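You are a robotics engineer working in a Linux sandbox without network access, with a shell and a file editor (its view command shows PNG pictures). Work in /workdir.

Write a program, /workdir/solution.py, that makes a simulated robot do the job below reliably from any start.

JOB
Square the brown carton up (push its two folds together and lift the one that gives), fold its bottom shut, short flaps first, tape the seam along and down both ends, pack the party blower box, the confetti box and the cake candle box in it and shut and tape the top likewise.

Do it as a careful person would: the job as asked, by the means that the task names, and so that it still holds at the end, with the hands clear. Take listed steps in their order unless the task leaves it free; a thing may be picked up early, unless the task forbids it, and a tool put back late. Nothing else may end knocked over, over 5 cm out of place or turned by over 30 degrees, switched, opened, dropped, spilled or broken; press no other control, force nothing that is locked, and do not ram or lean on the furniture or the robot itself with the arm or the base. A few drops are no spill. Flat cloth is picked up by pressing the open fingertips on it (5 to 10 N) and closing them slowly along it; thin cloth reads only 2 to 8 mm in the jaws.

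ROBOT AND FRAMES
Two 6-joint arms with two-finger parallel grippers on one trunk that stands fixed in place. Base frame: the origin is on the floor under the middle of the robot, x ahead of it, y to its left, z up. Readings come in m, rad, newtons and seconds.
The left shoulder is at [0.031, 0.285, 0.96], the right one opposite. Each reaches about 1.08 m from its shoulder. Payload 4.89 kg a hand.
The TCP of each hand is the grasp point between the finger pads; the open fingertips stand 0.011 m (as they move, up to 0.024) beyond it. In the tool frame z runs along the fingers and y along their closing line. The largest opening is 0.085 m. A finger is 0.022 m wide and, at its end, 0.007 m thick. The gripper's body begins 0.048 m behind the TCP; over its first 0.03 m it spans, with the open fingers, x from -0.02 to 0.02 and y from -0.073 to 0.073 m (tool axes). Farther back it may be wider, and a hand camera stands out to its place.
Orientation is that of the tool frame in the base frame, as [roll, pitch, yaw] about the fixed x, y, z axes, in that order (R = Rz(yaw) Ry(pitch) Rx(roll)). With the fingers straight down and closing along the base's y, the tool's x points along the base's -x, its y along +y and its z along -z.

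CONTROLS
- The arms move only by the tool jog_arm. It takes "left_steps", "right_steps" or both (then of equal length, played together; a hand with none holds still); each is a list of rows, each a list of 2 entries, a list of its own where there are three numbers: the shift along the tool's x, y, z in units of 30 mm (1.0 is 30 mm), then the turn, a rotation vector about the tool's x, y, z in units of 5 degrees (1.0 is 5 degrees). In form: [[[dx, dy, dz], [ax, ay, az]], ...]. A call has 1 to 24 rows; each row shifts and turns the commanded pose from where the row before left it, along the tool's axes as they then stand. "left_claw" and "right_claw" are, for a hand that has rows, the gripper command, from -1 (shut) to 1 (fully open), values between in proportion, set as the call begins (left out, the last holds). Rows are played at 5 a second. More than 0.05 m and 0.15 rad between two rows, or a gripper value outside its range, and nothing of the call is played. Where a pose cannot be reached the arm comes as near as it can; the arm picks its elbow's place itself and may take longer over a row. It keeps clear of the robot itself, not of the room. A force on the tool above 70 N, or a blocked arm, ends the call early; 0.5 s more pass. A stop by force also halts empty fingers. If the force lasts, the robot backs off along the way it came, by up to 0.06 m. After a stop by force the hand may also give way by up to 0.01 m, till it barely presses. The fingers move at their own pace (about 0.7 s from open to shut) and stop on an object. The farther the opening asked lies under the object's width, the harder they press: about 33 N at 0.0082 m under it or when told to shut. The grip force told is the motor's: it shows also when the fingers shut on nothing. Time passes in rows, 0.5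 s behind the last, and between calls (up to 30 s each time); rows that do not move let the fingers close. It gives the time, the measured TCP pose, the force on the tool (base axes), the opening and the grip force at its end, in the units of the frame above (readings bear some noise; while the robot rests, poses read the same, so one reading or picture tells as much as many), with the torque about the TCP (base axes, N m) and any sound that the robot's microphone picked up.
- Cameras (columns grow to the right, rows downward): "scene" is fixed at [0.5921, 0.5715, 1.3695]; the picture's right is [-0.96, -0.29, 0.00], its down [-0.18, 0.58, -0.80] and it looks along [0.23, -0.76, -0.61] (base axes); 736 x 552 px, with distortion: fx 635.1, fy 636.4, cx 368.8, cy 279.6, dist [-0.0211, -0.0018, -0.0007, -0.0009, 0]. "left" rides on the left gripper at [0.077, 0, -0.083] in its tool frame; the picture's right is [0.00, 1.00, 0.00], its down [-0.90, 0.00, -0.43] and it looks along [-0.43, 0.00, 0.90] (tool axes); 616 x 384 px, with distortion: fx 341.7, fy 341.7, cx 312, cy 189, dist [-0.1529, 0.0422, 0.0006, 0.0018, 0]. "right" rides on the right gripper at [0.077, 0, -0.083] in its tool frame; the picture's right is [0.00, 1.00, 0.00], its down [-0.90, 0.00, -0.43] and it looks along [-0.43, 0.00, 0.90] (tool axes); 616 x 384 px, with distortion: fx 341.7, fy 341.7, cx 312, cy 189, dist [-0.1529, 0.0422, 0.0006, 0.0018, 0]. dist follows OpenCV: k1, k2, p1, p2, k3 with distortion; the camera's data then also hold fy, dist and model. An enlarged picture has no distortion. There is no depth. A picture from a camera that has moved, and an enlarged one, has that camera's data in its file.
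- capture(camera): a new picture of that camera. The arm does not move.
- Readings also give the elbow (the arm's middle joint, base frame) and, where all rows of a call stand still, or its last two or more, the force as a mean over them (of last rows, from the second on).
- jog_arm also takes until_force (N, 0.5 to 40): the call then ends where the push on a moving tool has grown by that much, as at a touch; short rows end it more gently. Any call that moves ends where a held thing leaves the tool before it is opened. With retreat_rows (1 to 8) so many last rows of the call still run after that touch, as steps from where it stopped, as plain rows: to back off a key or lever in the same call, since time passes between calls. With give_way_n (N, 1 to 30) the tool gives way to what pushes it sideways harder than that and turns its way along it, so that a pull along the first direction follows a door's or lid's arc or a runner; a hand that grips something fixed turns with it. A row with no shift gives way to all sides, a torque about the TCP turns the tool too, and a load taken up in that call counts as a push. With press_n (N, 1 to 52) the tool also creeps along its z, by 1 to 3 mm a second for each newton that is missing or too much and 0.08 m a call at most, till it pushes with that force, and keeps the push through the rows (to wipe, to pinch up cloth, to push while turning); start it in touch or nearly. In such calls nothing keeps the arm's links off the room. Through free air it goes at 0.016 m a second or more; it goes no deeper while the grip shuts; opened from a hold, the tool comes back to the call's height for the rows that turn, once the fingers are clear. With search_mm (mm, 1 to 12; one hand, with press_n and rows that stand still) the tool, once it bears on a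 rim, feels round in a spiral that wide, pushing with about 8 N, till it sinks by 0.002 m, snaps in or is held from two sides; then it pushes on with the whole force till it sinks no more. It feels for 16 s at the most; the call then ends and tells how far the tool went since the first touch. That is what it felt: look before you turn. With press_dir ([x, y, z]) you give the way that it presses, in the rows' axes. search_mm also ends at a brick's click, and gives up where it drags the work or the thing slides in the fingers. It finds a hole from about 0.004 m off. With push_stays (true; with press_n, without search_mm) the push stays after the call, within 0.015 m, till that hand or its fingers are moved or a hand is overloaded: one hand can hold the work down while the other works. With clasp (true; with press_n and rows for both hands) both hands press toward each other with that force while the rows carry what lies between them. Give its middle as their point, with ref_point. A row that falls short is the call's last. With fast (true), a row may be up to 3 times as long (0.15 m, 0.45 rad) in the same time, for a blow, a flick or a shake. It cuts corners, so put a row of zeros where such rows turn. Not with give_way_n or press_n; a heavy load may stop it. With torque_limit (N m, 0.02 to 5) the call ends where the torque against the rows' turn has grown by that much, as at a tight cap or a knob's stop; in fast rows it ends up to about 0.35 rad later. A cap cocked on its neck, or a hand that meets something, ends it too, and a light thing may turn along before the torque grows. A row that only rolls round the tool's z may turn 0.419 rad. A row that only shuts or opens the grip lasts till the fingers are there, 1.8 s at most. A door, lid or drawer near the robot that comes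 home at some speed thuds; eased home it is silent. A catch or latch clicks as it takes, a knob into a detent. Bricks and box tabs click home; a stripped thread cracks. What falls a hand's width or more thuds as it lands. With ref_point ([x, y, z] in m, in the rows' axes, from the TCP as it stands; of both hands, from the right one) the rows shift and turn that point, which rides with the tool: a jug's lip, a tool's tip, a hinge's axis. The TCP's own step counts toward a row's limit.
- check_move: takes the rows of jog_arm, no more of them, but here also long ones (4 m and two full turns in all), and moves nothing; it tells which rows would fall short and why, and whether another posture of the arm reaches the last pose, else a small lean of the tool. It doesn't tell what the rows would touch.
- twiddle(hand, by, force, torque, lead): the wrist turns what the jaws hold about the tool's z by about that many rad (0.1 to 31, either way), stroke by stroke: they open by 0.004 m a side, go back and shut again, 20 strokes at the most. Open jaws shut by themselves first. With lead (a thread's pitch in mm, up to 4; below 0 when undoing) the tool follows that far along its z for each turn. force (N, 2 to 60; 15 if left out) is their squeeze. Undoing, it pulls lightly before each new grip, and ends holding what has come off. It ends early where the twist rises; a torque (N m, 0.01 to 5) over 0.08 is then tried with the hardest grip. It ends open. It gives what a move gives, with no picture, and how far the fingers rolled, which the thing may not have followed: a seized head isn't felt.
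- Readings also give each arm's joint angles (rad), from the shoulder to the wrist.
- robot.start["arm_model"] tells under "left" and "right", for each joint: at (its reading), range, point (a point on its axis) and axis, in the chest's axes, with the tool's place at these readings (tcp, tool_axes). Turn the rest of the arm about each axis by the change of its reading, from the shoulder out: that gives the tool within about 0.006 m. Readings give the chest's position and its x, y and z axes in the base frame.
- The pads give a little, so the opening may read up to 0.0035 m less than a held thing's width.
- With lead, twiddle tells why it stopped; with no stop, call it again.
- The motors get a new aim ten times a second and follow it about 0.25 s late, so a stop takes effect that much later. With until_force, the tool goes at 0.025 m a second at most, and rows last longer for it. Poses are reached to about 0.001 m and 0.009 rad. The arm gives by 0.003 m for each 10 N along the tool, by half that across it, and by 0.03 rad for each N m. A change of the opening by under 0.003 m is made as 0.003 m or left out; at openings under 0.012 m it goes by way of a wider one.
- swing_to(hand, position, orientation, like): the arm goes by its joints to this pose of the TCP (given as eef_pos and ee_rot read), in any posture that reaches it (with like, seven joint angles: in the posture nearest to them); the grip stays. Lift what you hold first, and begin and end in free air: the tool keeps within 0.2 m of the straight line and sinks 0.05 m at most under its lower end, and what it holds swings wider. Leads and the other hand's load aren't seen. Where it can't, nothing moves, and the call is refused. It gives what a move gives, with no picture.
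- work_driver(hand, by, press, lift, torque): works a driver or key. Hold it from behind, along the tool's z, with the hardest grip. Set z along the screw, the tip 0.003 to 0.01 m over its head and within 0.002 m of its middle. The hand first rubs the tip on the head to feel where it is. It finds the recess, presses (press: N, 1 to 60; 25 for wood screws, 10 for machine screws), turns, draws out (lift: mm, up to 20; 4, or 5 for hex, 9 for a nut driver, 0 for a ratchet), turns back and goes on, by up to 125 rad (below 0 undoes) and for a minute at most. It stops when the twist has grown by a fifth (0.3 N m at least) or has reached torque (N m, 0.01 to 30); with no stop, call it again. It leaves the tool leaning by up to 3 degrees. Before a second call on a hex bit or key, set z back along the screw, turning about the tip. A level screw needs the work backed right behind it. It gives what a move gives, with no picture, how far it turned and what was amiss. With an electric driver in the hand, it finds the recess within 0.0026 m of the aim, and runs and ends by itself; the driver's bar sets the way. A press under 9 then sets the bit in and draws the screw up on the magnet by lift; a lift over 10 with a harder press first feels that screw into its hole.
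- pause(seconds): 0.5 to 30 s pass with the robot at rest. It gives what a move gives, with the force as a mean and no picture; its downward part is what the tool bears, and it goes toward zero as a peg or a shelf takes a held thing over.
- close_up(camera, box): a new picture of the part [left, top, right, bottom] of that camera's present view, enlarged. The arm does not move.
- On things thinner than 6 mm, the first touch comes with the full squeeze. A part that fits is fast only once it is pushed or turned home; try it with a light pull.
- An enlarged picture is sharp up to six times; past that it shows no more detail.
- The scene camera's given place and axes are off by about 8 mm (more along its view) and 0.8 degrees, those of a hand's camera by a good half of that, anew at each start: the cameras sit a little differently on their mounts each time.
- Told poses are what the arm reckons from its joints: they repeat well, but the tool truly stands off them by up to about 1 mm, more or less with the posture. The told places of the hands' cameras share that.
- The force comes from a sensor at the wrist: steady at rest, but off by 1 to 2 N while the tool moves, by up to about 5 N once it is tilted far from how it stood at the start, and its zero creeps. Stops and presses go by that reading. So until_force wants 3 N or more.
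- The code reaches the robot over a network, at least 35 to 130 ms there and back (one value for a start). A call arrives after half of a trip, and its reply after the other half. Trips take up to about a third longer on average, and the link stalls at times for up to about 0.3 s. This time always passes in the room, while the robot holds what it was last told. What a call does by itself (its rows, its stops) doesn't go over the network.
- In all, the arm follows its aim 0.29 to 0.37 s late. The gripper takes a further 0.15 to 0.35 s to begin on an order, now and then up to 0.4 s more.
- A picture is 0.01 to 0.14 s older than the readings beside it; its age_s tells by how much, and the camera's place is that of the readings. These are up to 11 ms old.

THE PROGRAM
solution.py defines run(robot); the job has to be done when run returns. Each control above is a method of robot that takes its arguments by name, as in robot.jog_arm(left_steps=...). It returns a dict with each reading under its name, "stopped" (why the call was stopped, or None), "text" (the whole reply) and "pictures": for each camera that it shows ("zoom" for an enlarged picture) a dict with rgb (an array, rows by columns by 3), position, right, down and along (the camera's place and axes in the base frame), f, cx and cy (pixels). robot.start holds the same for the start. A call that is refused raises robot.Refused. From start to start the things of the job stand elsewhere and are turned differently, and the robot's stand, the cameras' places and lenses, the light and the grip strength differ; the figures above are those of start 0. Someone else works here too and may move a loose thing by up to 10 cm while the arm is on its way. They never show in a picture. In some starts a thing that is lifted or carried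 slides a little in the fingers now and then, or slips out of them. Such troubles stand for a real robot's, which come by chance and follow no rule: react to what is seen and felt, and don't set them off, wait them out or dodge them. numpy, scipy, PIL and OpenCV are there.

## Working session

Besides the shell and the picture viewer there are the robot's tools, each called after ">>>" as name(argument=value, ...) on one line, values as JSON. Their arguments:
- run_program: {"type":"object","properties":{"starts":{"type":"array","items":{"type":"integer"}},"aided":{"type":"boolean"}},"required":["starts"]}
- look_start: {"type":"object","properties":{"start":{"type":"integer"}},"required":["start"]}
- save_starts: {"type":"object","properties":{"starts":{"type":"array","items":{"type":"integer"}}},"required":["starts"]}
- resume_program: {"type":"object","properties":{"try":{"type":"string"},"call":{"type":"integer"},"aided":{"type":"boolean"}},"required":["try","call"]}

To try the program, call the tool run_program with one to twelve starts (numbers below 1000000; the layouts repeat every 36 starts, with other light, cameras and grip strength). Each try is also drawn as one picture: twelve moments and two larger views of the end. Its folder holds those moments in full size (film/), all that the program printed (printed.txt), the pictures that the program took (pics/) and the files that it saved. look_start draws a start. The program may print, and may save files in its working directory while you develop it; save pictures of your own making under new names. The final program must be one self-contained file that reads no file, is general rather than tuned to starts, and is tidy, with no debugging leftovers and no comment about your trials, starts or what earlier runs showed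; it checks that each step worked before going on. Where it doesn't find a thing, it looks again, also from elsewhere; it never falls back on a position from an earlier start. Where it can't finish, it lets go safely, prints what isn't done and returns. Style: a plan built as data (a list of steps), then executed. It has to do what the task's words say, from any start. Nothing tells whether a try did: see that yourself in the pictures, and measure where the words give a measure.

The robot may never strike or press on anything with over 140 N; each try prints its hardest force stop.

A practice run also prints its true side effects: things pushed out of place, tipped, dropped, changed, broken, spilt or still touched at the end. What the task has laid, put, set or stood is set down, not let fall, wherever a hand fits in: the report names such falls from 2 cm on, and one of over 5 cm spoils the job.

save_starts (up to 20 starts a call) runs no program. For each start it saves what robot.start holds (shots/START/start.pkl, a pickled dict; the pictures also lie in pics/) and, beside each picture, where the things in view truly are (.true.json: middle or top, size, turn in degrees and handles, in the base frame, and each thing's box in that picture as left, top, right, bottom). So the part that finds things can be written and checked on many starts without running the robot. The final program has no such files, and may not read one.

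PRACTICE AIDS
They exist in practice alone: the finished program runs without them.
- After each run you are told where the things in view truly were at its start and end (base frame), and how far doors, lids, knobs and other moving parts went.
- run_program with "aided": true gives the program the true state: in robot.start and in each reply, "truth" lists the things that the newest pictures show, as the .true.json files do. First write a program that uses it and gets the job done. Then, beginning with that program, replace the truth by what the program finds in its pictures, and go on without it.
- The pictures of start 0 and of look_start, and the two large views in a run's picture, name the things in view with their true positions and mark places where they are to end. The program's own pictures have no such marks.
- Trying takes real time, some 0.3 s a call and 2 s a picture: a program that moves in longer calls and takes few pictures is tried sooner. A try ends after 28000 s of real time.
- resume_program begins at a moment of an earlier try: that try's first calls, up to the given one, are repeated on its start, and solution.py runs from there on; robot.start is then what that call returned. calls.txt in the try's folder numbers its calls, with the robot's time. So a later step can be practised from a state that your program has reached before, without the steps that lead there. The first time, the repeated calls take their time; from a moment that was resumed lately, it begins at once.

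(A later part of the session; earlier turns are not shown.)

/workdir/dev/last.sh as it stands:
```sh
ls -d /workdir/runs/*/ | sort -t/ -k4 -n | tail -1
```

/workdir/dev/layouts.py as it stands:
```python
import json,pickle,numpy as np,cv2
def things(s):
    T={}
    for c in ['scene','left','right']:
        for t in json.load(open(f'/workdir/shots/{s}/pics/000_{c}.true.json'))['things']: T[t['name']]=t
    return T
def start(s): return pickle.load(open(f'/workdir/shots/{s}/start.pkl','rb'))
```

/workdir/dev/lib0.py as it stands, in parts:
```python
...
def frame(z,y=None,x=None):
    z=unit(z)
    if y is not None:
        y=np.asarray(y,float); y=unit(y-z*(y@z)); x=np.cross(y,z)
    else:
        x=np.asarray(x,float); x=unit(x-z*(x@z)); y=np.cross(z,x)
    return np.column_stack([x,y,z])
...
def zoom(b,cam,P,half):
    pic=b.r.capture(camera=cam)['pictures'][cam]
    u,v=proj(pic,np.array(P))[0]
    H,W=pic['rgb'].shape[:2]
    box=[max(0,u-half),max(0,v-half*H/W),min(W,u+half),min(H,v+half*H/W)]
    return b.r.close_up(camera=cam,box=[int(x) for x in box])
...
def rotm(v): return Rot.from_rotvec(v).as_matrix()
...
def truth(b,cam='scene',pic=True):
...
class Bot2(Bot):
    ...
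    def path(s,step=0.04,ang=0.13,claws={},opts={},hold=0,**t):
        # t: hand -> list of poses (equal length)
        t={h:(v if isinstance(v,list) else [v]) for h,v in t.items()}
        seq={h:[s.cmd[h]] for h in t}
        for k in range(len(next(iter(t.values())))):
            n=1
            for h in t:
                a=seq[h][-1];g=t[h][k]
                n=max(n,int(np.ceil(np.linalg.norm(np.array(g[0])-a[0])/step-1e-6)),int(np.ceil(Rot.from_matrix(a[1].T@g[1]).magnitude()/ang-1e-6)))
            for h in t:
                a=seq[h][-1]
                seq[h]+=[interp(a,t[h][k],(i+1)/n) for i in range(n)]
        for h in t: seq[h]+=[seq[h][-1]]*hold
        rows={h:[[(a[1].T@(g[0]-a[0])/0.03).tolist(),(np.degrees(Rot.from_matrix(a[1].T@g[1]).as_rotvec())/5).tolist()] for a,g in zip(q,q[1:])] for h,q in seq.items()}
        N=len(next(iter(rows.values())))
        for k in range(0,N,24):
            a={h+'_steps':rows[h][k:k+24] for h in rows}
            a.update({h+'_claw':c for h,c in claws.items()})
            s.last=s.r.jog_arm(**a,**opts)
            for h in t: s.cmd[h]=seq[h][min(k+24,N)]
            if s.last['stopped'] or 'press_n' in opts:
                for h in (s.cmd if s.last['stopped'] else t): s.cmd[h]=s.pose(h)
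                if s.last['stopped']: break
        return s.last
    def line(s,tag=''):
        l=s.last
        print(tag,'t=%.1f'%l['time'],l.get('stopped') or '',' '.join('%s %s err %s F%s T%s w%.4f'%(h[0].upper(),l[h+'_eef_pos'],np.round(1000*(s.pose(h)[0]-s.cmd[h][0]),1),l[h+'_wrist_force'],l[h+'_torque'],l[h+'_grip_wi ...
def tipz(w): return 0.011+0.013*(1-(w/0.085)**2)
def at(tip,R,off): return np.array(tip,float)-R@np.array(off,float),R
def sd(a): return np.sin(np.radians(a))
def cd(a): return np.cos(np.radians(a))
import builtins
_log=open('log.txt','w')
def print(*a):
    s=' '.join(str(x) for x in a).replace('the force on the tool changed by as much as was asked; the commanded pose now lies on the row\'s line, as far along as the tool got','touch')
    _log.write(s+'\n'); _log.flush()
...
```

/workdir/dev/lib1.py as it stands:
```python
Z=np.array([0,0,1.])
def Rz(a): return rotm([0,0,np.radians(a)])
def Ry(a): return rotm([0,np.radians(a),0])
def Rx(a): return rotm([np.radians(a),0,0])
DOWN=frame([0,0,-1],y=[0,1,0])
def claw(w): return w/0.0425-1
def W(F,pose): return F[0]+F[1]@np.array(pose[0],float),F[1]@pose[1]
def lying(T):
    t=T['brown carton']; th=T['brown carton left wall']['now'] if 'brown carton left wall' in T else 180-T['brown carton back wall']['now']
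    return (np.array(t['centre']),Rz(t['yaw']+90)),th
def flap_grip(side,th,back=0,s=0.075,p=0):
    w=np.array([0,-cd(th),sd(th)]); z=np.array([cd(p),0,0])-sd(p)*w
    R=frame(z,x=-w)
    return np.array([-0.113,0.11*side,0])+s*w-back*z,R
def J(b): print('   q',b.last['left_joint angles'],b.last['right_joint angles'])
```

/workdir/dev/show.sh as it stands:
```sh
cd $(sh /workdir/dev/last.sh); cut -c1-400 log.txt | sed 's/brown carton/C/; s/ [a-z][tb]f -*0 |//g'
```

View /workdir/v/a.jpg

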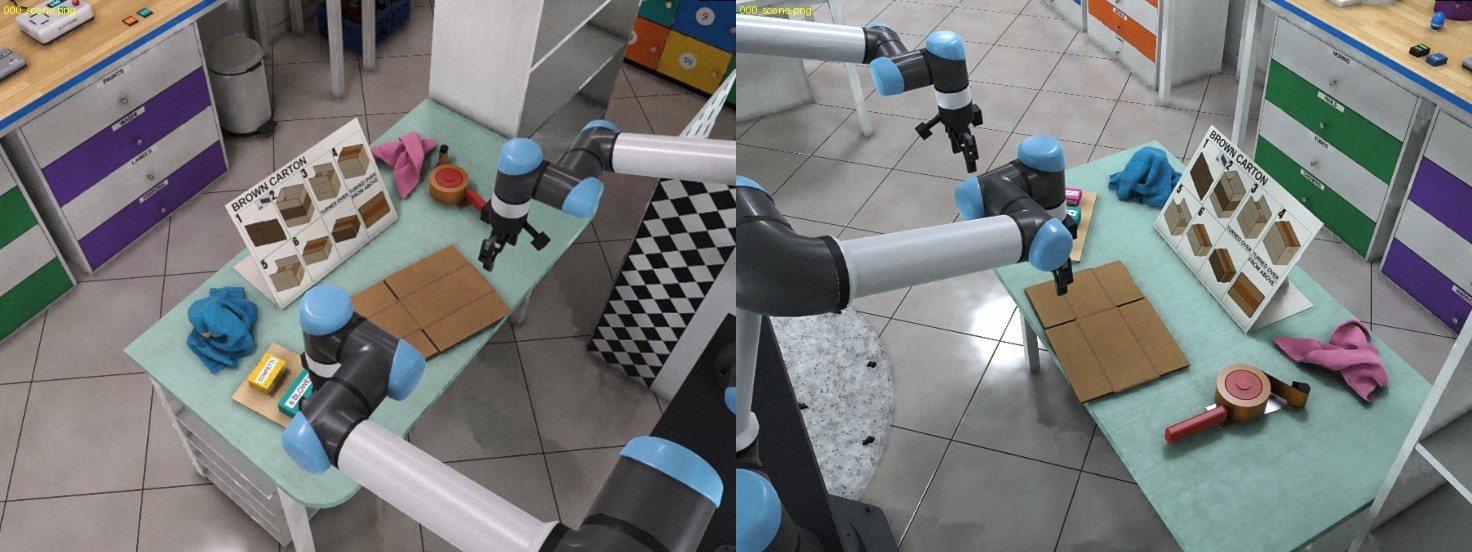

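```bash
cd /workdir/dev; cat > dry.py <<'E'
"""kinematic stand-in for the robot: IK + clearance checks, no physics"""
import numpy as np, pickle, cv2
from scipy.spatial.transform import Rotation as Rot
def unit(v): v=np.asarray(v,float); return v/np.linalg.norm(v)
class KArm:
    def __init__(s,start,h):
        m=start['arm_model'][h]; c=np.array(start['chest position']); k=[0,1,3,4,5,6]
        s.at=np.array(m['at'])[k]; s.rng=np.array(m['range'])[k]
        s.pt=np.array(m['point'])[k]+c; s.ax=np.array([unit(m['axis'][i]) for i in k])
        s.tcp=np.array(m['tcp'])+c; s.R=Rot.from_matrix(np.array(m['tool_axes']).T).as_matrix(); s.q=s.at.copy()
    def fk(s,q):
        R=np.eye(3); t=np.zeros(3); pts=[];axs=[]
        for i in range(6):
            pts.append(R@s.pt[i]+t); axs.append(R@s.ax[i])
            Ri=cv2.Rodrigues(s.ax[i]*(q[i]-s.at[i]))[0]
            t=t+R@(s.pt[i]-Ri@s.pt[i]); R=R@Ri
        return R@s.tcp+t,R@s.R,np.array(pts),np.array(axs)
    def ik(s,p,R,q,it=30):
        q=np.array(q,float)
        for _ in range(it):
            p0,R0,pts,axs=s.fk(q)
            e=np.r_[p-p0,0.3*cv2.Rodrigues(R@R0.T)[0].ravel()]
            if np.linalg.norm(e)<2e-4: return q,0
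            J=np.vstack([np.cross(axs,p0-pts).T,0.3*axs.T])
            d=J.T@np.linalg.solve(J@J.T+1e-4*np.eye(6),e)
            q=np.clip(q+d*min(1,0.4/np.abs(d).max()),s.rng[:,0],s.rng[:,1])
        return q,np.linalg.norm(e)
    def spheres(s,q,w):
        p,R,P,A=s.fk(q); z=R[:,2]; W2=p-0.242*z; lat=unit(P[1]-P[0]); out=[]
        def cap(a,b,r,n,tag):
            for k in np.linspace(0,1,n): out.append((*(a+(b-a)*k),r,tag))
        cap(P[1],P[2]+0.131*lat,0.055,7,0); cap(P[2]+0.02*lat,P[2]+0.14*lat,0.058,3,0)
        cap(P[2],P[3],0.04,10,1); cap(P[3]-0.02*lat,P[4],0.042,5,2)
        u=unit(W2-P[4]); cap(P[4]-0.015*u,W2,0.042,4,2); cap(W2-0.02*z,p-0.11*z,0.04,6,3)
        T=lambda *v:p+R@np.array(v)
        cap(T(0.03,0,-0.12),T(0.085,0,-0.098),0.018,4,4); cap(T(-0.04,0,-0.11),T(-0.04,0,-0.095),0.017,2,4)
        tip=0.011+0.013*(1-(w/0.085)**2)
        for g in(1,-1):
            cap(T(0,g*0.02,-0.08),T(0,g*(0.042+0.013*min(1,w/0.05)),-0.062),0.019,3,4)
            cap(T(0,g*(w/2+0.012),tip-0.045),T(0,g*(w/2+0.004),tip-0.009),0.009,4,5)
        return np.array(out)
def boxdist(S,c,R,half):
    d=np.abs((S[:,:3]-c)@R)-half
    return np.linalg.norm(np.maximum(d,0),axis=1)+np.minimum(d.max(1),0)-S[:,3]
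class Dry:
    class Refused(Exception): pass
    def __init__(s,start,edge=0.6,boxes=()):
        s.start=dict(start); s.arm={h:KArm(start,h) for h in('left','right')}; s.w=dict(left=0.085,right=0.085)
        s.cmd={h:s.arm[h].fk(s.arm[h].q)[:2] for h in s.arm}; s.t=0; s.edge=edge; s.tag=''; s.worst={}; s.boxes=list(boxes); s.calls=0
        s.start.update(s.read())
    def read(s):
        d=dict(time=s.t,stopped=None,text='',pictures={},truth=[])
        for h,a in s.arm.items():
            p,R=s.cmd[h]; q=a.q
            d.update({h+'_eef_pos':list(p),h+'_ee_rot':list(Rot.from_matrix(R).as_euler('xyz')),h+'_wrist_force':[0,0,0],h+'_torque':[0,0,0],h+'_grip_width':s.w[h],h+'_gripper_force':0,h+'_joint angles':[q[0],q[1],0,*q[2:]]})
        return d
    def note(s,k,v):
        w=s.worst.setdefault(s.tag,{}); w[k]=min(w.get(k,9),v)
    def check(s):
        S={}
        for h,a in s.arm.items():
            q,e=a.ik(*s.cmd[h],a.q); H=h[0]
            s.note(H+'ik',-e); s.note(H+'jump',0.6-np.abs(q-a.q).max()); a.q=q
            s.note(H+'lim',np.minimum(q-a.rng[:,0],a.rng[:,1]-q)[[0,1,3,4,5]].min()); s.note(H+'elb',min(q[2],2.86-q[2])); s.note(H+'sing',abs(np.sin(q[4])))
            X=S[h]=a.spheres(q,s.w[h]); I=np.eye(3)
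            s.note(H+'tab',boxdist(X[X[:,4]<5],[s.edge+0.35,-0.1,0.69],I,[0.35,0.8,0.05]).min())
            s.note(H+'stand',boxdist(X[X[:,4]>0],[0.02,0,0.4],I,[0.17,0.56,0.41]).min())
            s.note(H+'own',(np.linalg.norm(X[X[:,4]>=3][:,None,:3]-X[X[:,4]<=1][None,:,:3],axis=2)-X[X[:,4]>=3][:,None,3]-X[X[:,4]<=1][None,:,3]).min())
            for n,c,R,half in s.boxes: s.note(H+n,boxdist(X[X[:,4]<5],np.array(c),R,np.array(half)).min())
        A,B=S['left'],S['right']
        s.note('arms',(np.linalg.norm(A[:,None,:3]-B[None,:,:3],axis=2)-A[:,None,3]-B[None,:,3]).min())
    def jog_arm(s,**k):
        rows={h:k[h+'_steps'] for h in s.arm if k.get(h+'_steps')}; s.calls+=1
        for h in rows:
            if k.get(h+'_claw') is not None: s.w[h]=0.0425*(k[h+'_claw']+1)
        for i in range(len(next(iter(rows.values())))):
            for h in rows:
                p,R=s.cmd[h]; d,r=rows[h][i]
                s.cmd[h]=(p+R@np.array(d)*0.03,R@Rot.from_rotvec(np.radians(r)*5).as_matrix())
            s.check(); s.t+=0.2
        s.t+=0.6
        return s.read()
    def pause(s,seconds): s.t+=seconds; return s.read()
    LIM=dict(ik=-1e-9,jump=0,lim=0.12,elb=0.3,sing=0.3,tab=0.01,stand=0.04,own=0.015,arms=0.03)
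    def report(s,pre=''):
        n=0
        for tag,w in s.worst.items():
            bad=['%s %.3f'%(k,v) for k,v in w.items() if v<s.LIM.get(k if k=='arms' else k[1:],0.008)]
            if bad: print(pre,tag,':',', '.join(bad)); n+=1
        return n
E
cat >> lib1.py <<'E'
def tag(b,t):
    if hasattr(b.r,'worst'): b.r.tag=t
def DRY(b): return hasattr(b.r,'worst')
def hinge_pose(o,ax,a,pose):
    R=rotm(unit(ax)*np.radians(a)); return o+R@(pose[0]-o),R@pose[1]
E
cat > e1.py <<'E'
def square(b):
    w=0.05; c=claw(w); tz=tipz(w)
    tag(b,'drag')
    b.path(right=([0.78,-0.26,0.785],DOWN),left=([0.6,0.15,1.0],DOWN),claws=dict(right=c,left=c))
    b.path(right=([0.78,-0.26,0.76 if not DRY(b) else 0.773],DOWN),opts=dict(until_force=4),step=0.004); p=b.pose('right')[0]
    b.path(right=(p-[0,0,0.005],DOWN),hold=1)
    b.path(right=(p+[0,-0.034,-0.005],DOWN),step=0.015,hold=1)
    b.path(right=(p+[0,-0.034,0.05],DOWN))
    F,th=lying(truth(b)) if not DRY(b) else ((np.array([0.78,-0.215,0.742]),np.eye(3)),2)
    RL=frame([0,0,-1],x=[0,1,0]); RR=frame([0,0,-1],x=[0,-1,0])
    def L(y,tilt=0,z=0): R=Rx(-tilt)@RL; return W(F,at([0,y,z],R,[0,0,tz]))
    def Rr(y,z=0): return W(F,at([0,y,z],RR,[0,0,tz]))
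    yl,yr=0.11+0.011+0.012,-0.26-0.011-0.008
    tag(b,'square')
    b.path(left=L(yl,0,0.08),right=Rr(yr,0.08))
    b.path(left=L(yl),right=Rr(yr),step=0.02,hold=1)
    b.path(left=L(yl-(0.04 if not DRY(b) else 0.02)),opts=dict(until_force=6),step=0.004)
    yl=(F[1].T@(b.pose('left')[0]-F[0]))[1]; yr=(F[1].T@(b.pose('right')[0]-F[0]))[1]
    def pose(th,f):
        e=f*0.00038; d=0.15*(1-cd(th)); a=min(d,0.07); tilt=np.clip(th-45,0,38)
        return L(yl-a-e,tilt,0.011*sd(tilt)),Rr(yr+(d-a)+e,0.15*(sd(th)-sd(2)))
    for grp in ([(2,42)],[(4,42),(7,30),(11,20),(18,12),(30,6)],[(37,5),(45,4),(52,3),(60,2),(67,2),(75,1),(82,1),(90,0),(97,0)]):
        P=[pose(*g) for g in grp]
        b.path(left=[q[0] for q in P],right=[q[1] for q in P],step=0.008,ang=0.06)
    pl,Rl=b.cmd['left']; pr,Rr_=b.cmd['right']
    b.path(right=[(pr+[0,-0.04,-0.004],Rr_),(pr+[0,-0.09,-0.02],Rr_),(pr+[0,-0.14,-0.04],Rr_),(pr+[0,-0.16,0.08],Rr_)],step=0.015)
    b.path(left=[(pl+[0,0.02,0.01],Rl),(pl+[0,0.08,0.15],Rl),([0.6,0.15,1.05],DOWN)]); b.line('off')
def run(robot):
    b=Bot2(robot)
    square(b)
    F,th=lying(truth(b)) if not DRY(b) else ((np.array([0.78,-0.29,0.742]),np.eye(3)),40)
    tag(b,'pinch')
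    roof=np.array([0,-0.15*cd(th),0.15*sd(th)])
    def G(back): return roof+[-0.115-back,0,0],frame([1,0,0],x=[0,-1,0])
    g=W(F,G(0.06))
    b.path(right=[(g[0]+[0,0,0.15],Ry(45)@g[1]),g],claws=dict(right=claw(0.04))); b.line('pre'); J(b)
    b.path(right=W(F,G(0)),step=0.02); b.line('in')
    b.path(right=b.cmd['right'],claws=dict(right=-1),hold=4); b.line('grip'); truth(b) if not DRY(b) else 0
    tag(b,'stand')
    p0,R0=b.cmd['right']; p1=np.array([0.78+0.055,-0.245,0.74+0.127+0.115+0.015])
    P=[(p0+(p1-p0)*[k*k,k*k,np.sin(k*np.pi/2)]+[0,0,0.02*np.sin(np.pi*k)],Ry(90*k)@R0) for k in np.linspace(0,1,13)[1:]]
    for i in range(0,12,4):
        b.path(right=P[i:i+4],ang=0.08); b.line('up'); truth(b) if not DRY(b) else 0
    b.path(right=(p1-[0,0,0.015],P[-1][1]),step=0.004); b.line('down'); truth(b) if not DRY(b) else 0
    b.path(right=b.cmd['right'],claws=dict(right=claw(0.04)),hold=4)
    b.path(right=(p1+[0,-0.0,0.06],P[-1][1])); b.line('free')
    if not DRY(b):
        T=truth(b); print([(n,t['centre']) for n,t in T.items() if 'wall' in n or n=='brown carton'])
E
cat > dr.py <<'E'
import sys,builtins,os
os.chdir('/workdir/dev')
from dry import *
from layouts import start
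src=open('lib0.py').read().replace("_log=open('log.txt','w')","_log=open('/tmp/drylog.txt','w')")+open('lib1.py').read()+open('e1.py').read()
g={}; exec(compile(src,'exp','exec'),g)
r=Dry(start(9),0.60); g['run'](r); print('problems',r.report())
E
python3 dr.py; grep ' q ' /tmp/drylog.txt; cat lib0.py lib1.py e1.py > ../solution.py
```

```text
 square : lelb 0.300
 pinch : rik -0.121, rlim 0.000, rtab 0.005
 stand : rlim 0.007
problems 3
   q [np.float64(0.23960254764070033), np.float64(0.24892752868535342), 0, np.float64(1.526869131631931), np.float64(1.7758658956775295), np.float64(1.570841134418442), np.float64(0.2396747025140838)] [np.float64(-0.4078179790054645), np.float64(1.2293311293681892), 0, np.float64(2.2776399880979947), np.float64(4.76475), np.float64(1.1631048808766487), np.float64(-1.5709498969444502)]
```

```bash
cd /workdir/dev; python3 - <<'E'
s=open('e1.py').read()
s=s.replace("def G(back): return roof+[-0.115-back,0,0],frame([1,0,0],x=[0,-1,0])","def G(back): return roof+[-0.115-back,0,0.006],Ry(25)@frame([1,0,0],x=[0,-1,0])")
s=s.replace("Ry(45)@g[1]),g],claws=dict(right=claw(0.04))","Ry(25)@g[1]),g],claws=dict(right=claw(0.055))")
s=s.replace("Ry(90*k)@R0","Ry(65*k)@R0")
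open('e1.py','w').write(s)
E
sed -i 's/^def J(b).*/def J(b): print("   q",np.round(b.last["left_joint angles"],2),np.round(b.last["right_joint angles"],2))/' lib1.py
python3 dr.py; grep ' q ' /tmp/drylog.txt; cat lib0.py lib1.py e1.py > ../solution.py
```

```text
 square : lelb 0.300
problems 1
   q [0.24 0.25 0.   1.53 1.78 1.57 0.24] [-0.38  0.84  0.    2.47  4.41  1.23 -1.74]
```

>>> run_program(starts=[9], aided=true)

```text
start 9: the program ran to its end; ended at 55 s after 23 calls; force stops 0; side effects: none; picture: runs/021_start9/film.png
truly, at the start (base frame, m): brown carton middle [0.78, -0.185, 0.742], turned -90.0 degrees; party blower box middle [0.714, 0.096, 0.768], turned -5.0 degrees; brown carton inside top [0.735, -0.185, 0.818], turned -90.0 degrees; confetti box middle [0.719, 0.191, 0.767], turned -1.0 degrees; cake candle box middle [0.709, 0.001, 0.763], turned -5.0 degrees; brown carton back bottom flap middle [0.691, -0.335, 0.751], turned to 0.0 degrees (shut 90.0, open 0.0); brown carton back wall middle [0.78, -0.335, 0.751], turned to 178.0 degrees (shut 90.0, open 0.0); order board middle [0.714, 0.096, 0.745], turned -3.0 degrees; red tape gun middle [0.791, -0.58, 0.769], turned 0.0 degrees; brown carton back top flap middle [0.869, -0.335, 0.751], turned to 0.0 degrees (shut 90.0, open 0.0); brown carton front bottom flap middle [0.691, -0.185, 0.742], turned to 0.0 degrees (shut 90.0, open 0.0); brown carton left bottom flap middle [0.695, -0.15, 0.748], turned to 0.0 degrees (shut 90.0, open 0.0); brown carton left wall middle [0.78, -0.15, 0.748], turned to 2.0 degrees (shut 90.0, open 0.0); brown carton front top flap middle [0.869, -0.185, 0.742], turned to 0.0 degrees (shut 90.0, open 0.0); brown carton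 left top flap middle [0.865, -0.15, 0.748], turned to 0.0 degrees (shut 90.0, open 0.0)
truly, at the end (base frame, m): brown carton middle [0.714, -0.155, 0.866], turned -89.0 degrees; party blower box middle [0.714, 0.096, 0.768], turned -5.0 degrees; brown carton inside top [0.791, -0.155, 0.911], turned -89.0 degrees; confetti box middle [0.719, 0.191, 0.767], turned -1.0 degrees; cake candle box middle [0.709, 0.001, 0.763], turned -5.0 degrees; brown carton back bottom flap middle [0.835, -0.249, 0.955], turned to 0.3 degrees (shut 90.0, open 0.0); brown carton right bottom flap middle [0.774, -0.314, 0.951], turned to 0.0 degrees (shut 90.0, open 0.0); brown carton front bottom flap middle [0.714, -0.155, 0.955], turned to 0.0 degrees (shut 90.0, open 0.0); brown carton back wall middle [0.835, -0.249, 0.866], turned to 129.4 degrees (shut 90.0, open 0.0); brown carton left bottom flap middle [0.775, -0.091, 0.951], turned to 0.0 degrees (shut 90.0, open 0.0); brown carton right wall middle [0.774, -0.314, 0.866], turned to 50.6 degrees (shut 90.0, open 0.0); brown carton left wall middle [0.775, -0.091, 0.866], turned to 50.6 degrees (shut 90.0, open 0.0); brown carton back top flap middle [0.835, -0.249, 0.778], turned to 0.0 degrees (shut 90.0, open 0.0); brown carton right top flap middle [0.775, -0.313, 0.782], turned to 0.9 degrees (shut 90.0, open 0.0); brown carton front top flap middle [0.715, -0.155, 0.778], turned to 1.4 degrees (shut 90.0, open 0.0); brown carton left top flap middle [0.774, -0.091, 0.782], turned to 0.8 degrees (shut 90.0, open 0.0)
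truly, parts that move: brown carton back bottom flap turns from 90 (shut) to 0 (open) degrees: 0 at the start, -12.6 to 0.3 on the way, 0.3 at the end; brown carton back wall turns from 90 (shut) to 0 (open) degrees: 178 at the start, 78.3 to 178 on the way, 129.4 at the end; brown carton back top flap turns from 90 (shut) to 0 (open) degrees: 0 at the start, 0 to 0 on the way, 0 at the end; brown carton front bottom flap turns from 90 (shut) to 0 (open) degrees: 0 at the start, 0 to 0 on the way, 0 at the end; brown carton left bottom flap turns from 90 (shut) to 0 (open) degrees: 0 at the start, 0 to 0 on the way, 0 at the end; brown carton left wall turns from 90 (shut) to 0 (open) degrees: 2 at the start, 2 to 101.7 on the way, 50.6 at the end; brown carton front top flap turns from 90 (shut) to 0 (open) degrees: 0 at the start, 0 to 2.5 on the way, 1.4 at the end; brown carton left top flap turns from 90 (shut) to 0 (open) degrees: 0 at the start, -1.3 to 0.8 on the way, 0.8 at the end
```

```bash
cd /workdir; sh dev/show.sh | sed 's/L \[.*R \[/R [/'; cp $(sh dev/last.sh)/film.png v/f.png; tail -1 $(sh dev/last.sh)/calls.txt
```

```text
off t=34.1  R [0.7803, -0.5551, 0.9855] err [0.3 0.4 0.4] F[0.0, -0.1, 0.0] T[0.01, -0.01, 0.0] w0.0505
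pre t=37.7  R [0.6055, -0.4057, 0.8437] err [ 0.5 -0.8 -0.7] F[-1.1, -0.4, 0.2] T[-0.07, 0.02, 0.02] w0.0553
   q [0.24 0.25 0.   1.53 1.78 1.57 0.24] [-0.38  0.84  0.    2.47  4.41  1.22 -1.74]
in t=39.9  R [0.6644, -0.4049, 0.8442] err [-0.6  0.  -0.2] F[-1.6, -0.5, 0.1] T[-0.07, -0.03, 0.03] w0.0553
grip t=42.5  R [0.6645, -0.4047, 0.8448] err [-0.5  0.2  0.4] F[-0.6, -0.3, 2.0] T[-0.01, -0.43, -0.07] w0.0035
up t=45.0  R [0.6839, -0.3871, 0.9384] err [0.  0.  0.4] F[0.0, -0.5, 0.4] T[0.18, -0.12, -0.06] w0.0035
up t=47.3  R [0.7403, -0.3336, 0.994] err [-0.3  0.2  0.1] F[-0.1, -0.8, 0.6] T[0.16, -0.08, -0.05] w0.0035
up t=49.6  R [0.8352, -0.245, 0.9972] err [0.2 0.  0.2] F[0.2, -0.3, -0.7] T[-0.17, -0.07, 0.03] w0.0035
down t=51.1  R [0.8349, -0.2457, 0.9843] err [-0.1 -0.7  2.3] F[0.8, -2.3, 3.8] T[0.15, 0.06, 0.01] w0.0035
free t=54.8  R [0.8347, -0.2454, 1.0569] err [-0.3 -0.4 -0.1] F[-0.1, 0.1, 0.0] T[-0.01, 0.0, -0.01] w0.0400
23 54.8 s jog_arm
```

View /workdir/v/f.png

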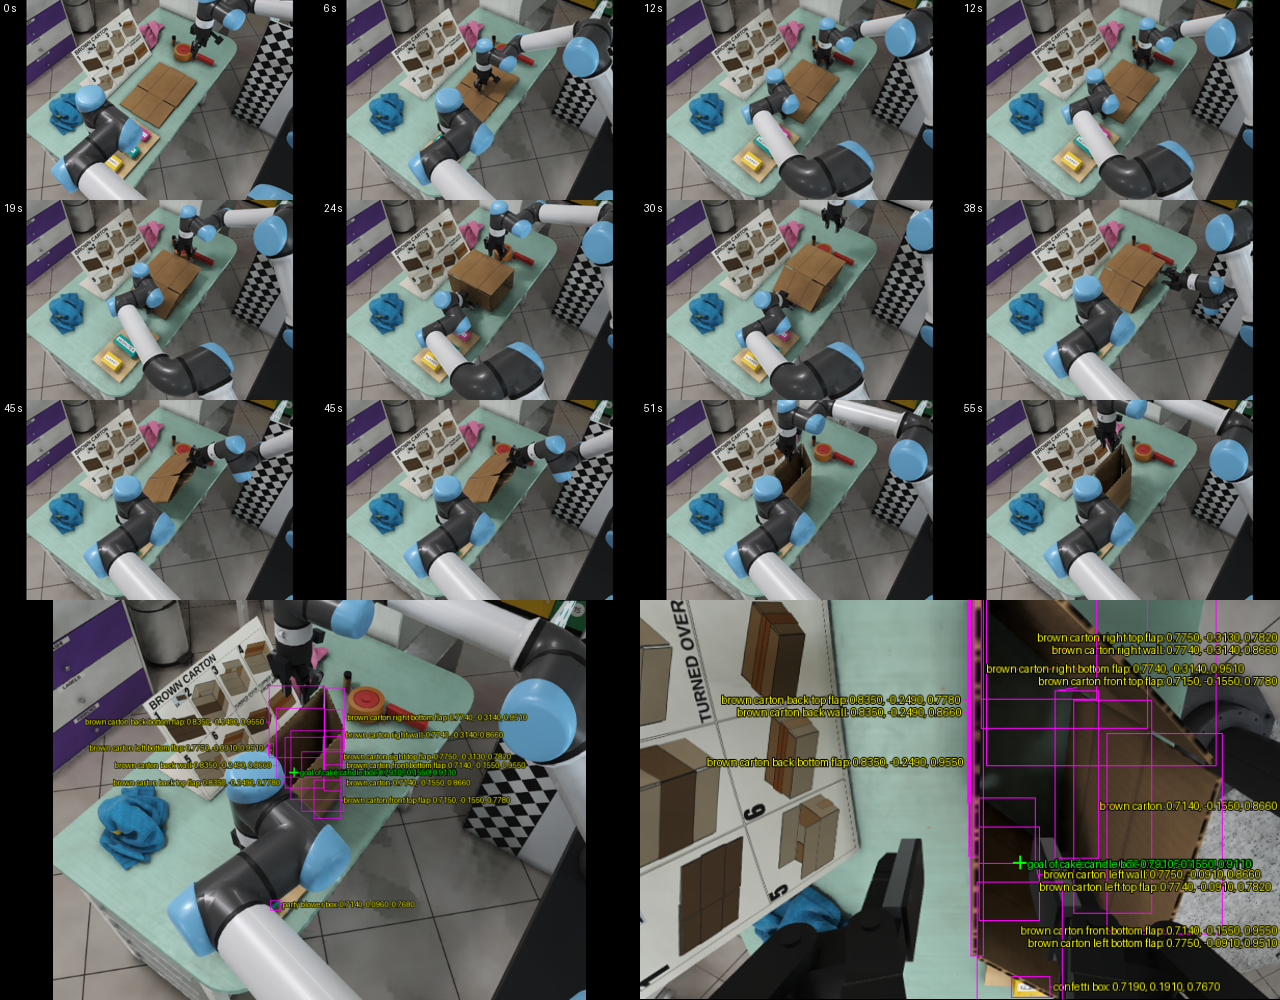

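```bash
cd /workdir/dev; sed -i "s/    if hasattr(b.r,'worst'): b.r.tag=t/    if DRY(b): b.r.tag=t/; s/^def DRY(b): .*/def DRY(b): return type(b.r).__name__=='Dry'/" lib1.py; cp e1.py old_stand.py
cat > e1.py <<'E'
def run(robot):
    b=Bot2(robot)
    cl,cr=np.array([0.775,-0.091,0.975]),np.array([0.774,-0.314,0.975])
    def G(a,up=0): return dict(left=(cl+[0,0,up],Rz(a)@DOWN),right=(cr+[0,0,up],Rz(a)@DOWN))
    a=-38
    b.path(**G(a,0.08),claws=dict(left=claw(0.05),right=claw(0.05))); b.line()
    for top in(25,40,52):
        b.path(**G(a),claws=dict(left=claw(0.05),right=claw(0.05)),step=0.02)
        b.path(**G(a),claws=dict(left=-1,right=-1),hold=4); b.line('grip')
        b.path(**G(a,0.006))
        b.path(**G(top,0.006),ang=0.08,hold=3); b.line('over'); T=truth(b)
        a=top-51
        b.path(**G(a,0.006),ang=0.08); b.path(**G(a)); b.line('back')
        b.path(**G(a),claws=dict(left=claw(0.06),right=claw(0.06)),hold=6); T=truth(b)
    print([(n,t['centre']) for n,t in T.items() if 'wall' in n or n=='brown carton'])
    b.path(**G(a,0.08)); truth(b)
E
cat lib0.py lib1.py e1.py > ../solution.py
```

```text
(no output)
```

>>> resume_program(try="021_start9", call=23, aided=true)

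```text
start 9: the program ran to its end; ended at 113 s after 30 calls; force stops 0; side effects: none; picture: runs/022_start9/film.png
truly, at the start (base frame, m): brown carton middle [0.78, -0.185, 0.742], turned -90.0 degrees; party blower box middle [0.714, 0.096, 0.768], turned -5.0 degrees; brown carton inside top [0.735, -0.185, 0.818], turned -90.0 degrees; confetti box middle [0.719, 0.191, 0.767], turned -1.0 degrees; cake candle box middle [0.709, 0.001, 0.763], turned -5.0 degrees; brown carton back bottom flap middle [0.691, -0.335, 0.751], turned to 0.0 degrees (shut 90.0, open 0.0); brown carton back wall middle [0.78, -0.335, 0.751], turned to 178.0 degrees (shut 90.0, open 0.0); order board middle [0.714, 0.096, 0.745], turned -3.0 degrees; red tape gun middle [0.791, -0.58, 0.769], turned 0.0 degrees; brown carton back top flap middle [0.869, -0.335, 0.751], turned to 0.0 degrees (shut 90.0, open 0.0); brown carton front bottom flap middle [0.691, -0.185, 0.742], turned to 0.0 degrees (shut 90.0, open 0.0); brown carton left bottom flap middle [0.695, -0.15, 0.748], turned to 0.0 degrees (shut 90.0, open 0.0); brown carton left wall middle [0.78, -0.15, 0.748], turned to 2.0 degrees (shut 90.0, open 0.0); brown carton front top flap middle [0.869, -0.185, 0.742], turned to 0.0 degrees (shut 90.0, open 0.0); brown carton left top flap middle [0.865, -0.15, 0.748], turned to 0.0 degrees (shut 90.0, open 0.0)
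truly, at the end (base frame, m): brown carton middle [0.698, -0.199, 0.866], turned -89.0 degrees; party blower box middle [0.714, 0.096, 0.768], turned -5.0 degrees; brown carton inside top [0.775, -0.197, 0.911], turned -89.0 degrees; confetti box middle [0.719, 0.191, 0.767], turned -1.0 degrees; cake candle box middle [0.709, 0.001, 0.763], turned -5.0 degrees; brown carton left bottom flap middle [0.771, -0.077, 0.951], turned to -1.4 degrees (shut 90.0, open 0.0); brown carton right bottom flap middle [0.778, -0.303, 0.951], turned to -1.4 degrees (shut 90.0, open 0.0); brown carton front bottom flap middle [0.698, -0.199, 0.955], turned to 0.0 degrees (shut 90.0, open 0.0); brown carton back bottom flap middle [0.851, -0.182, 0.955], turned to 0.3 degrees (shut 90.0, open 0.0); brown carton left wall middle [0.772, -0.078, 0.866], turned to 94.8 degrees (shut 90.0, open 0.0); brown carton right wall middle [0.778, -0.302, 0.866], turned to 94.8 degrees (shut 90.0, open 0.0); brown carton back wall middle [0.851, -0.182, 0.866], turned to 85.2 degrees (shut 90.0, open 0.0); brown carton left top flap middle [0.772, -0.079, 0.782], turned to 0.9 degrees (shut 90.0, open 0.0); brown carton right top flap middle [0.777, -0.301, 0.782], turned to 0.8 degrees (shut 90.0, open 0.0); brown carton front top flap middle [0.699, -0.199, 0.778], turned to 1.3 degrees (shut 90.0, open 0.0); brown carton back top flap middle [0.851, -0.182, 0.778], turned to 0.1 degrees (shut 90.0, open 0.0)
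truly, parts that move: brown carton back bottom flap turns from 90 (shut) to 0 (open) degrees: 0 at the start, -12.6 to 0.3 on the way, 0.3 at the end; brown carton back wall turns from 90 (shut) to 0 (open) degrees: 178 at the start, 45 to 178 on the way, 85.2 at the end; brown carton back top flap turns from 90 (shut) to 0 (open) degrees: 0 at the start, 0 to 0.1 on the way, 0.1 at the end; brown carton front bottom flap turns from 90 (shut) to 0 (open) degrees: 0 at the start, 0 to 0 on the way, 0 at the end; brown carton left bottom flap turns from 90 (shut) to 0 (open) degrees: 0 at the start, -4.5 to 0 on the way, -1.4 at the end; brown carton left wall turns from 90 (shut) to 0 (open) degrees: 2 at the start, 2 to 135 on the way, 94.8 at the end; brown carton front top flap turns from 90 (shut) to 0 (open) degrees: 0 at the start, 0 to 2.5 on the way, 1.3 at the end; brown carton left top flap turns from 90 (shut) to 0 (open) degrees: 0 at the start, -1.3 to 0.9 on the way, 0.9 at the end
```

```bash
cd /workdir; sh dev/show.sh; tail -3 $(sh dev/last.sh)/calls.txt
```

```text
 t=59.2  L [0.76, -0.0714, 1.053] err [-15.   19.6  -2. ] F[0.2, 0.3, 0.9] T[-0.03, 0.03, 0.03] w0.0505 R [0.7769, -0.3095, 1.0559] err [2.9 4.5 0.9] F[0.3, 0.2, 0.3] T[-0.03, 0.05, -0.01] w0.0500
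grip t=63.7  L [0.7596, -0.0725, 0.9729] err [-15.4  18.5  -2.1] F[0.1, -4.4, 0.6] T[-0.17, 0.17, 0.51] w0.0040 R [0.7763, -0.3084, 0.9751] err [2.3 5.6 0.1] F[0.4, 4.2, 0.3] T[0.16, -0.08, -0.57] w0.0040
over t=68.7  L [0.7586, -0.0807, 0.981] err [-16.4  10.3   0. ] F[-1.5, -22.9, -0.6] T[-1.01, -0.53, 0.02] w0.0040 R [0.7762, -0.3001, 0.9807] err [ 2.2 13.9 -0.3] F[1.8, 22.9, 0.0] T[1.07, 0.6, -0.78] w0.0053
  T: C [0.71, -0.22, 0.874] yaw -92.0 tilt 90 | bw 61 | ftf 1 | lbf -4 | ltf 1 | lw 119 | rbf -4 | rtf 1 | rw 119
back t=73.0  L [0.7598, -0.074, 0.9737] err [-15.2  17.   -1.3] F[0.1, -6.8, -0.6] T[-0.36, 0.12, 0.48] w0.0035 R [0.7767, -0.3071, 0.9751] err [2.7 6.9 0.1] F[0.4, 7.2, -0.2] T[0.34, -0.05, -0.6] w0.0040
  T: C [0.708, -0.167, 0.866] yaw -90.0 tilt 90 | bw 111 | ftf 1 | lbf -1 | ltf 1 | lw 69 | rbf -1 | rtf 1 | rw 69
grip t=80.7  L [0.7601, -0.0745, 0.9735] err [-14.9  16.5  -1.5] F[0.1, -2.0, 0.3] T[-0.19, 0.01, 0.34] w0.0035 R [0.7768, -0.3068, 0.9749] err [ 2.8  7.2 -0.1] F[0.0, 2.7, 0.2] T[0.08, 0.02, -0.34] w0.0035
over t=85.9  L [0.7587, -0.0826, 0.9813] err [-16.3   8.4   0.3] F[-1.3, -29.2, -1.0] T[-0.8, -0.82, -0.04] w0.0040 R [0.7757, -0.298, 0.9803] err [ 1.7 16.  -0.7] F[1.2, 29.1, 0.3] T[0.91, 0.82, -0.77] w0.0053
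  T: C [0.717, -0.234, 0.873] yaw -91.0 tilt 90 | bw 46 | ftf 1 | lbf -4 | ltf 1 | lw 134 | rbf -4 | rtf 1 | rw 134
back t=90.1  L [0.7592, -0.0753, 0.9735] err [-15.8  15.7  -1.5] F[-0.5, -11.2, 0.2] T[-0.64, 0.13, 0.43] w0.0040 R [0.7761, -0.3051, 0.9754] err [2.1 8.9 0.4] F[0.4, 11.3, 0.3] T[0.64, -0.13, -0.65] w0.0040
  T: C [0.701, -0.184, 0.866] yaw -90.0 tilt 90 | bw 96 | ftf 1 | lbf -1 | ltf 1 | lw 84 | rbf -1 | rtf 1 | rw 84
grip t=98.0  L [0.7591, -0.0756, 0.9734] err [-15.9  15.4  -1.6] F[-0.6, -1.1, 0.3] T[0.03, -0.01, 0.17] w0.0035 R [0.7763, -0.305, 0.975] err [2.3 9.  0. ] F[0.7, 0.6, 0.3] T[0.07, 0.07, -0.22] w0.0035
over t=103.1  L [0.7573, -0.0841, 0.9809] err [-17.7   6.9  -0.1] F[-5.6, -31.2, -0.3] T[-0.83, -0.63, -0.86] w0.0067 R [0.777, -0.2979, 0.9811] err [ 3.  16.1  0.1] F[5.6, 31.1, -0.7] T[0.88, 0.66, -0.95] w0.0085
  T: C [0.719, -0.237, 0.873] yaw -90.0 tilt 90 | bw 45 | ftf 1 | lbf -4 | ltf 1 | lw 135 | rbf -3 | rtf 1 | rw 135
back t=107.2  L [0.7592, -0.0772, 0.9742] err [-15.8  13.8  -0.8] F[-0.5, -13.6, -0.1] T[-0.89, 0.24, 0.46] w0.0040 R [0.776, -0.3039, 0.9753] err [ 2.  10.1  0.3] F[0.6, 13.6, -0.5] T[0.9, -0.2, -0.71] w0.0045
  T: C [0.698, -0.199, 0.866] yaw -89.0 tilt 90 | bw 85 | ftf 1 | lbf -1 | ltf 1 | lw 95 | rbf -1 | rtf 1 | rw 95
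[('C', [0.698, -0.199, 0.866]), ('brown carton left wall', [0.772, -0.078, 0.866]), ('brown carton right wall', [0.778, -0.302, 0.866]), ('brown carton back wall', [0.851, -0.182, 0.866])]
  T: C [0.698, -0.199, 0.866] yaw -89.0 tilt 90 | bw 85 | ftf 1 | lbf -1 | ltf 1 | lw 95 | rbf -1 | rtf 1 | rw 95
51 111.3 s capture
52 112.4 s jog_arm
53 112.5 s capture
```

```bash
cd /workdir/dev; python3 - <<'E'
s=open('lib0.py').read()
s=s.replace("""            if s.last['stopped'] or 'press_n' in opts:""","""            if 'short' in s.last['text'] and not s.last['stopped']:
                print('SHORT',s.last['text'][:400]); s.last['stopped']='short'
            if s.last['stopped'] or 'press_n' in opts:""")
open('lib0.py','w').write(s)
E
cat >> lib1.py <<'E'
def push_pose(out,half,zh,phi,r,tau,along=0,side=0):
    """closed fingertip on the outer face of a flap folded by phi; out = outward unit vector in carton frame"""
    out=np.array(out,float); h=np.cross(Z,out)
    d=-out*sd(phi)+Z*cd(phi); n=out*cd(phi)+Z*sd(phi)
    R=frame(-Z-out*np.tan(np.radians(tau))-h*np.tan(np.radians(side)),x=out)
    tip=out*half+Z*zh+h*along+r*d+n*(0.002+0.010*abs(n@R[:,0])+0.006*abs(n@R[:,1]))
    return at(tip,R,[0,0,0.024])
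def off(pose,v): return pose[0]+np.array(v,float),pose[1]
E
cat > e1.py <<'E'
def run(robot):
    b=Bot2(robot)
    F=(np.array([0.775,-0.190,0.74]),Rz(1.5))
    def S(phi,v=(0,0,0),r=0.06): return dict(left=W(F,off(push_pose([0,1,0],0.112,0.173,phi,r,25),v)),right=W(F,off(push_pose([0,-1,0],0.112,0.173,phi,r,25),np.array(v)*[1,-1,1])))
    def seq(L): return {h:[x[h] for x in L] for h in L[0]}
    b.path(left=([0.70,0.0,1.05],Rz(-90)@DOWN),right=([0.77,-0.38,1.06],Rz(90)@DOWN),claws=dict(left=-1,right=-1)); b.line()
    b.path(**seq([S(0,(0,0.02,0.05)),S(0,(0,0.02,0))])); b.line()
    a=0
    for top in(90,115,135):
        b.path(**seq([S(p) for p in np.arange(a,top+1,5)]),hold=2); b.line('fold %d'%top); truth(b)
        a=top-70
        b.path(**seq([S(p) for p in np.arange(top,a-1,-10)]),hold=2); b.line('back'); truth(b)
    b.path(**S(a,(0,0.04,0.06))); b.last=robot.pause(seconds=10); T=truth(b)
    print([(n,t['centre']) for n,t in T.items() if 'wall' in n or n=='brown carton' or 'bottom' in n])
    zoom(b,'scene',F[0]+[0,0,0.15],110)
E
cat lib0.py lib1.py e1.py > ../solution.py
```

```text
(no output)
```

>>> resume_program(try="022_start9", call=53, aided=true)

```text
start 9: the program ran to its end; ended at 155 s after 19 calls; force stops 0; side effects: none; picture: runs/023_start9/film.png
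truly, at the start (base frame, m): brown carton middle [0.78, -0.185, 0.742], turned -90.0 degrees; party blower box middle [0.714, 0.096, 0.768], turned -5.0 degrees; brown carton inside top [0.735, -0.185, 0.818], turned -90.0 degrees; confetti box middle [0.719, 0.191, 0.767], turned -1.0 degrees; cake candle box middle [0.709, 0.001, 0.763], turned -5.0 degrees; brown carton back bottom flap middle [0.691, -0.335, 0.751], turned to 0.0 degrees (shut 90.0, open 0.0); brown carton back wall middle [0.78, -0.335, 0.751], turned to 178.0 degrees (shut 90.0, open 0.0); order board middle [0.714, 0.096, 0.745], turned -3.0 degrees; red tape gun middle [0.791, -0.58, 0.769], turned 0.0 degrees; brown carton back top flap middle [0.869, -0.335, 0.751], turned to 0.0 degrees (shut 90.0, open 0.0); brown carton front bottom flap middle [0.691, -0.185, 0.742], turned to 0.0 degrees (shut 90.0, open 0.0); brown carton left bottom flap middle [0.695, -0.15, 0.748], turned to 0.0 degrees (shut 90.0, open 0.0); brown carton left wall middle [0.78, -0.15, 0.748], turned to 2.0 degrees (shut 90.0, open 0.0); brown carton front top flap middle [0.869, -0.185, 0.742], turned to 0.0 degrees (shut 90.0, open 0.0); brown carton left top flap middle [0.865, -0.15, 0.748], turned to 0.0 degrees (shut 90.0, open 0.0)
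truly, at the end (base frame, m): brown carton middle [0.698, -0.196, 0.866], turned -89.0 degrees; party blower box middle [0.714, 0.096, 0.768], turned -5.0 degrees; brown carton inside top [0.775, -0.194, 0.911], turned -89.0 degrees; confetti box middle [0.719, 0.191, 0.767], turned -1.0 degrees; cake candle box middle [0.709, 0.001, 0.763], turned -5.0 degrees; brown carton right bottom flap middle [0.777, -0.27, 0.926], turned to 70.3 degrees (shut 90.0, open 0.0); brown carton left bottom flap middle [0.772, -0.12, 0.924], turned to 74.0 degrees (shut 90.0, open 0.0); brown carton back bottom flap middle [0.851, -0.194, 0.955], turned to 0.3 degrees (shut 90.0, open 0.0); brown carton front bottom flap middle [0.698, -0.196, 0.955], turned to 0.0 degrees (shut 90.0, open 0.0); brown carton left wall middle [0.772, -0.083, 0.866], turned to 89.2 degrees (shut 90.0, open 0.0); brown carton right wall middle [0.778, -0.306, 0.866], turned to 89.2 degrees (shut 90.0, open 0.0); brown carton back wall middle [0.852, -0.194, 0.866], turned to 90.8 degrees (shut 90.0, open 0.0); brown carton left top flap middle [0.772, -0.083, 0.782], turned to 0.9 degrees (shut 90.0, open 0.0); brown carton right top flap middle [0.777, -0.306, 0.782], turned to 0.8 degrees (shut 90.0, open 0.0); brown carton back top flap middle [0.851, -0.194, 0.778], turned to 0.5 degrees (shut 90.0, open 0.0); brown carton front top flap middle [0.699, -0.196, 0.778], turned to 1.2 degrees (shut 90.0, open 0.0)
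truly, parts that move: brown carton back bottom flap turns from 90 (shut) to 0 (open) degrees: 0 at the start, 0 to 0.3 on the way, 0.3 at the end; brown carton back wall turns from 90 (shut) to 0 (open) degrees: 178 at the start, 45 to 178 on the way, 90.8 at the end; brown carton back top flap turns from 90 (shut) to 0 (open) degrees: 0 at the start, 0 to 0.5 on the way, 0.5 at the end; brown carton front bottom flap turns from 90 (shut) to 0 (open) degrees: 0 at the start, 0 to 0 on the way, 0 at the end; brown carton left bottom flap turns from 90 (shut) to 0 (open) degrees: 0 at the start, -4.5 to 138.4 on the way, 74 at the end; brown carton left wall turns from 90 (shut) to 0 (open) degrees: 2 at the start, 2 to 135 on the way, 89.2 at the end; brown carton front top flap turns from 90 (shut) to 0 (open) degrees: 0 at the start, 0 to 1.4 on the way, 1.2 at the end; brown carton left top flap turns from 90 (shut) to 0 (open) degrees: 0 at the start, 0 to 0.9 on the way, 0.9 at the end
```

```bash
cd /workdir; sh dev/show.sh; tail -3 $(sh dev/last.sh)/calls.txt; cp $(ls $(sh dev/last.sh)/pics/*zoom.png | tail -1) v/f.png
```

```text
 t=116.7  L [0.6996, 0.0001, 1.0494] err [-0.4  0.1 -0.6] F[0.1, 0.0, 0.2] T[0.02, 0.01, 0.01] w0.0000 R [0.7711, -0.3802, 1.0605] err [ 1.1 -0.2  0.5] F[0.0, 0.3, -0.3] T[-0.04, 0.0, 0.0] w0.0000
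 t=119.5  L [0.7705, -0.0372, 0.9941] err [-0.5 -0.4 -0.7] F[0.1, 0.6, 0.2] T[-0.04, 0.01, 0.01] w0.0000 R [0.7793, -0.3429, 0.9952] err [0.3 0.3 0.4] F[1.2, 0.3, 0.3] T[-0.06, 0.2, 0.14] w0.0000
fold 90 t=124.5  L [0.7729, -0.1272, 0.9426] err [-0.5  0.7  1.6] F[-0.5, 1.8, 4.2] T[-0.04, 0.03, 0.03] w0.0000 R [0.7769, -0.252, 0.9436] err [0.3 0.1 2.6] F[0.9, -2.0, 4.1] T[-0.08, 0.11, 0.1] w0.0000
  T: C [0.698, -0.198, 0.866] yaw -88.0 tilt 90 | bw 90 | ftf 1 | lbf 88 | ltf 1 | lw 90 | rbf 87 | rtf 1 | rw 90
back t=127.3  L [0.7716, -0.0794, 0.9933] err [-0.5  0.5 -0.9] F[0.3, 0.5, -0.1] T[-0.06, 0.04, -0.03] w0.0000 R [0.7781, -0.2999, 0.9938] err [ 0.2  0.2 -0.4] F[0.8, 0.2, 0.3] T[-0.04, 0.16, 0.1] w0.0000
  T: C [0.698, -0.198, 0.866] yaw -88.0 tilt 90 | bw 90 | ftf 1 | lbf 45 | ltf 1 | lw 90 | rbf 45 | rtf 1 | rw 90
fold 115 t=132.5  L [0.7721, -0.1263, 0.9188] err [-1.2  0.   0.7] F[0.6, 0.8, 4.2] T[-0.06, 0.02, 0.0] w0.0000 R [0.7768, -0.2528, 0.9195] err [0.1 0.9 1.4] F[-0.1, 0.0, 3.9] T[-0.05, 0.19, 0.11] w0.0000
  T: C [0.698, -0.196, 0.866] yaw -88.0 tilt 90 | bw 91 | ftf 1 | lbf 117 | ltf 1 | lw 89 | rbf 112 | rtf 1 | rw 89
back t=135.4  L [0.7721, -0.1067, 0.9801] err [-0.7 -0.2 -0.9] F[0.2, 0.7, -0.2] T[-0.1, 0.03, -0.02] w0.0000 R [0.7774, -0.2732, 0.9811] err [0.2 0.3 0.1] F[0.6, 0.0, 0.0] T[-0.01, 0.13, 0.09] w0.0000
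  T: C [0.698, -0.196, 0.866] yaw -88.0 tilt 90 | bw 91 | ftf 1 | lbf 62 | ltf 1 | lw 89 | rbf 59 | rtf 1 | rw 89
fold 135 t=140.4  L [0.7714, -0.1194, 0.9009] err [-1.7 -1.   0.5] F[1.1, -1.2, 3.1] T[-0.06, 0.05, -0.03] w0.0000 R [0.7772, -0.2609, 0.9008] err [0.3 0.7 0.4] F[0.5, 1.3, 3.5] T[-0.08, 0.2, 0.13] w0.0000
  T: C [0.698, -0.196, 0.866] yaw -88.0 tilt 90 | bw 91 | ftf 1 | lbf 138 | ltf 1 | lw 89 | rbf 132 | rtf 1 | rw 89
back t=143.3  L [0.7726, -0.1218, 0.9605] err [-0.6 -0.4 -1.4] F[0.4, 0.8, 0.0] T[-0.12, 0.06, -0.03] w0.0000 R [0.777, -0.258, 0.9618] err [ 0.2  0.6 -0.1] F[0.8, -0.2, 0.1] T[0.02, 0.16, 0.1] w0.0000
  T: C [0.698, -0.196, 0.866] yaw -89.0 tilt 90 | bw 91 | ftf 1 | lbf 74 | ltf 1 | lw 89 | rbf 70 | rtf 1 | rw 89
  T: C [0.698, -0.196, 0.866] yaw -89.0 tilt 90 | bw 91 | ftf 1 | lbf 74 | ltf 1 | lw 89 | rbf 70 | rtf 1 | rw 89
[('C', [0.698, -0.196, 0.866]), ('brown carton right bottom flap', [0.777, -0.27, 0.926]), ('brown carton left bottom flap', [0.772, -0.12, 0.924]), ('brown carton back bottom flap', [0.851, -0.194, 0.955]), ('brown carton front bottom flap', [0.698, -0.196, 0.955]), ('brown carton left wall', [0.772, -0.083, 0.866]), ('brown carton right wall', [0.778, -0.306, 0.866]), ('brown carton b
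70 155.2 s capture
71 155.3 s capture
72 155.4 s close_up
```

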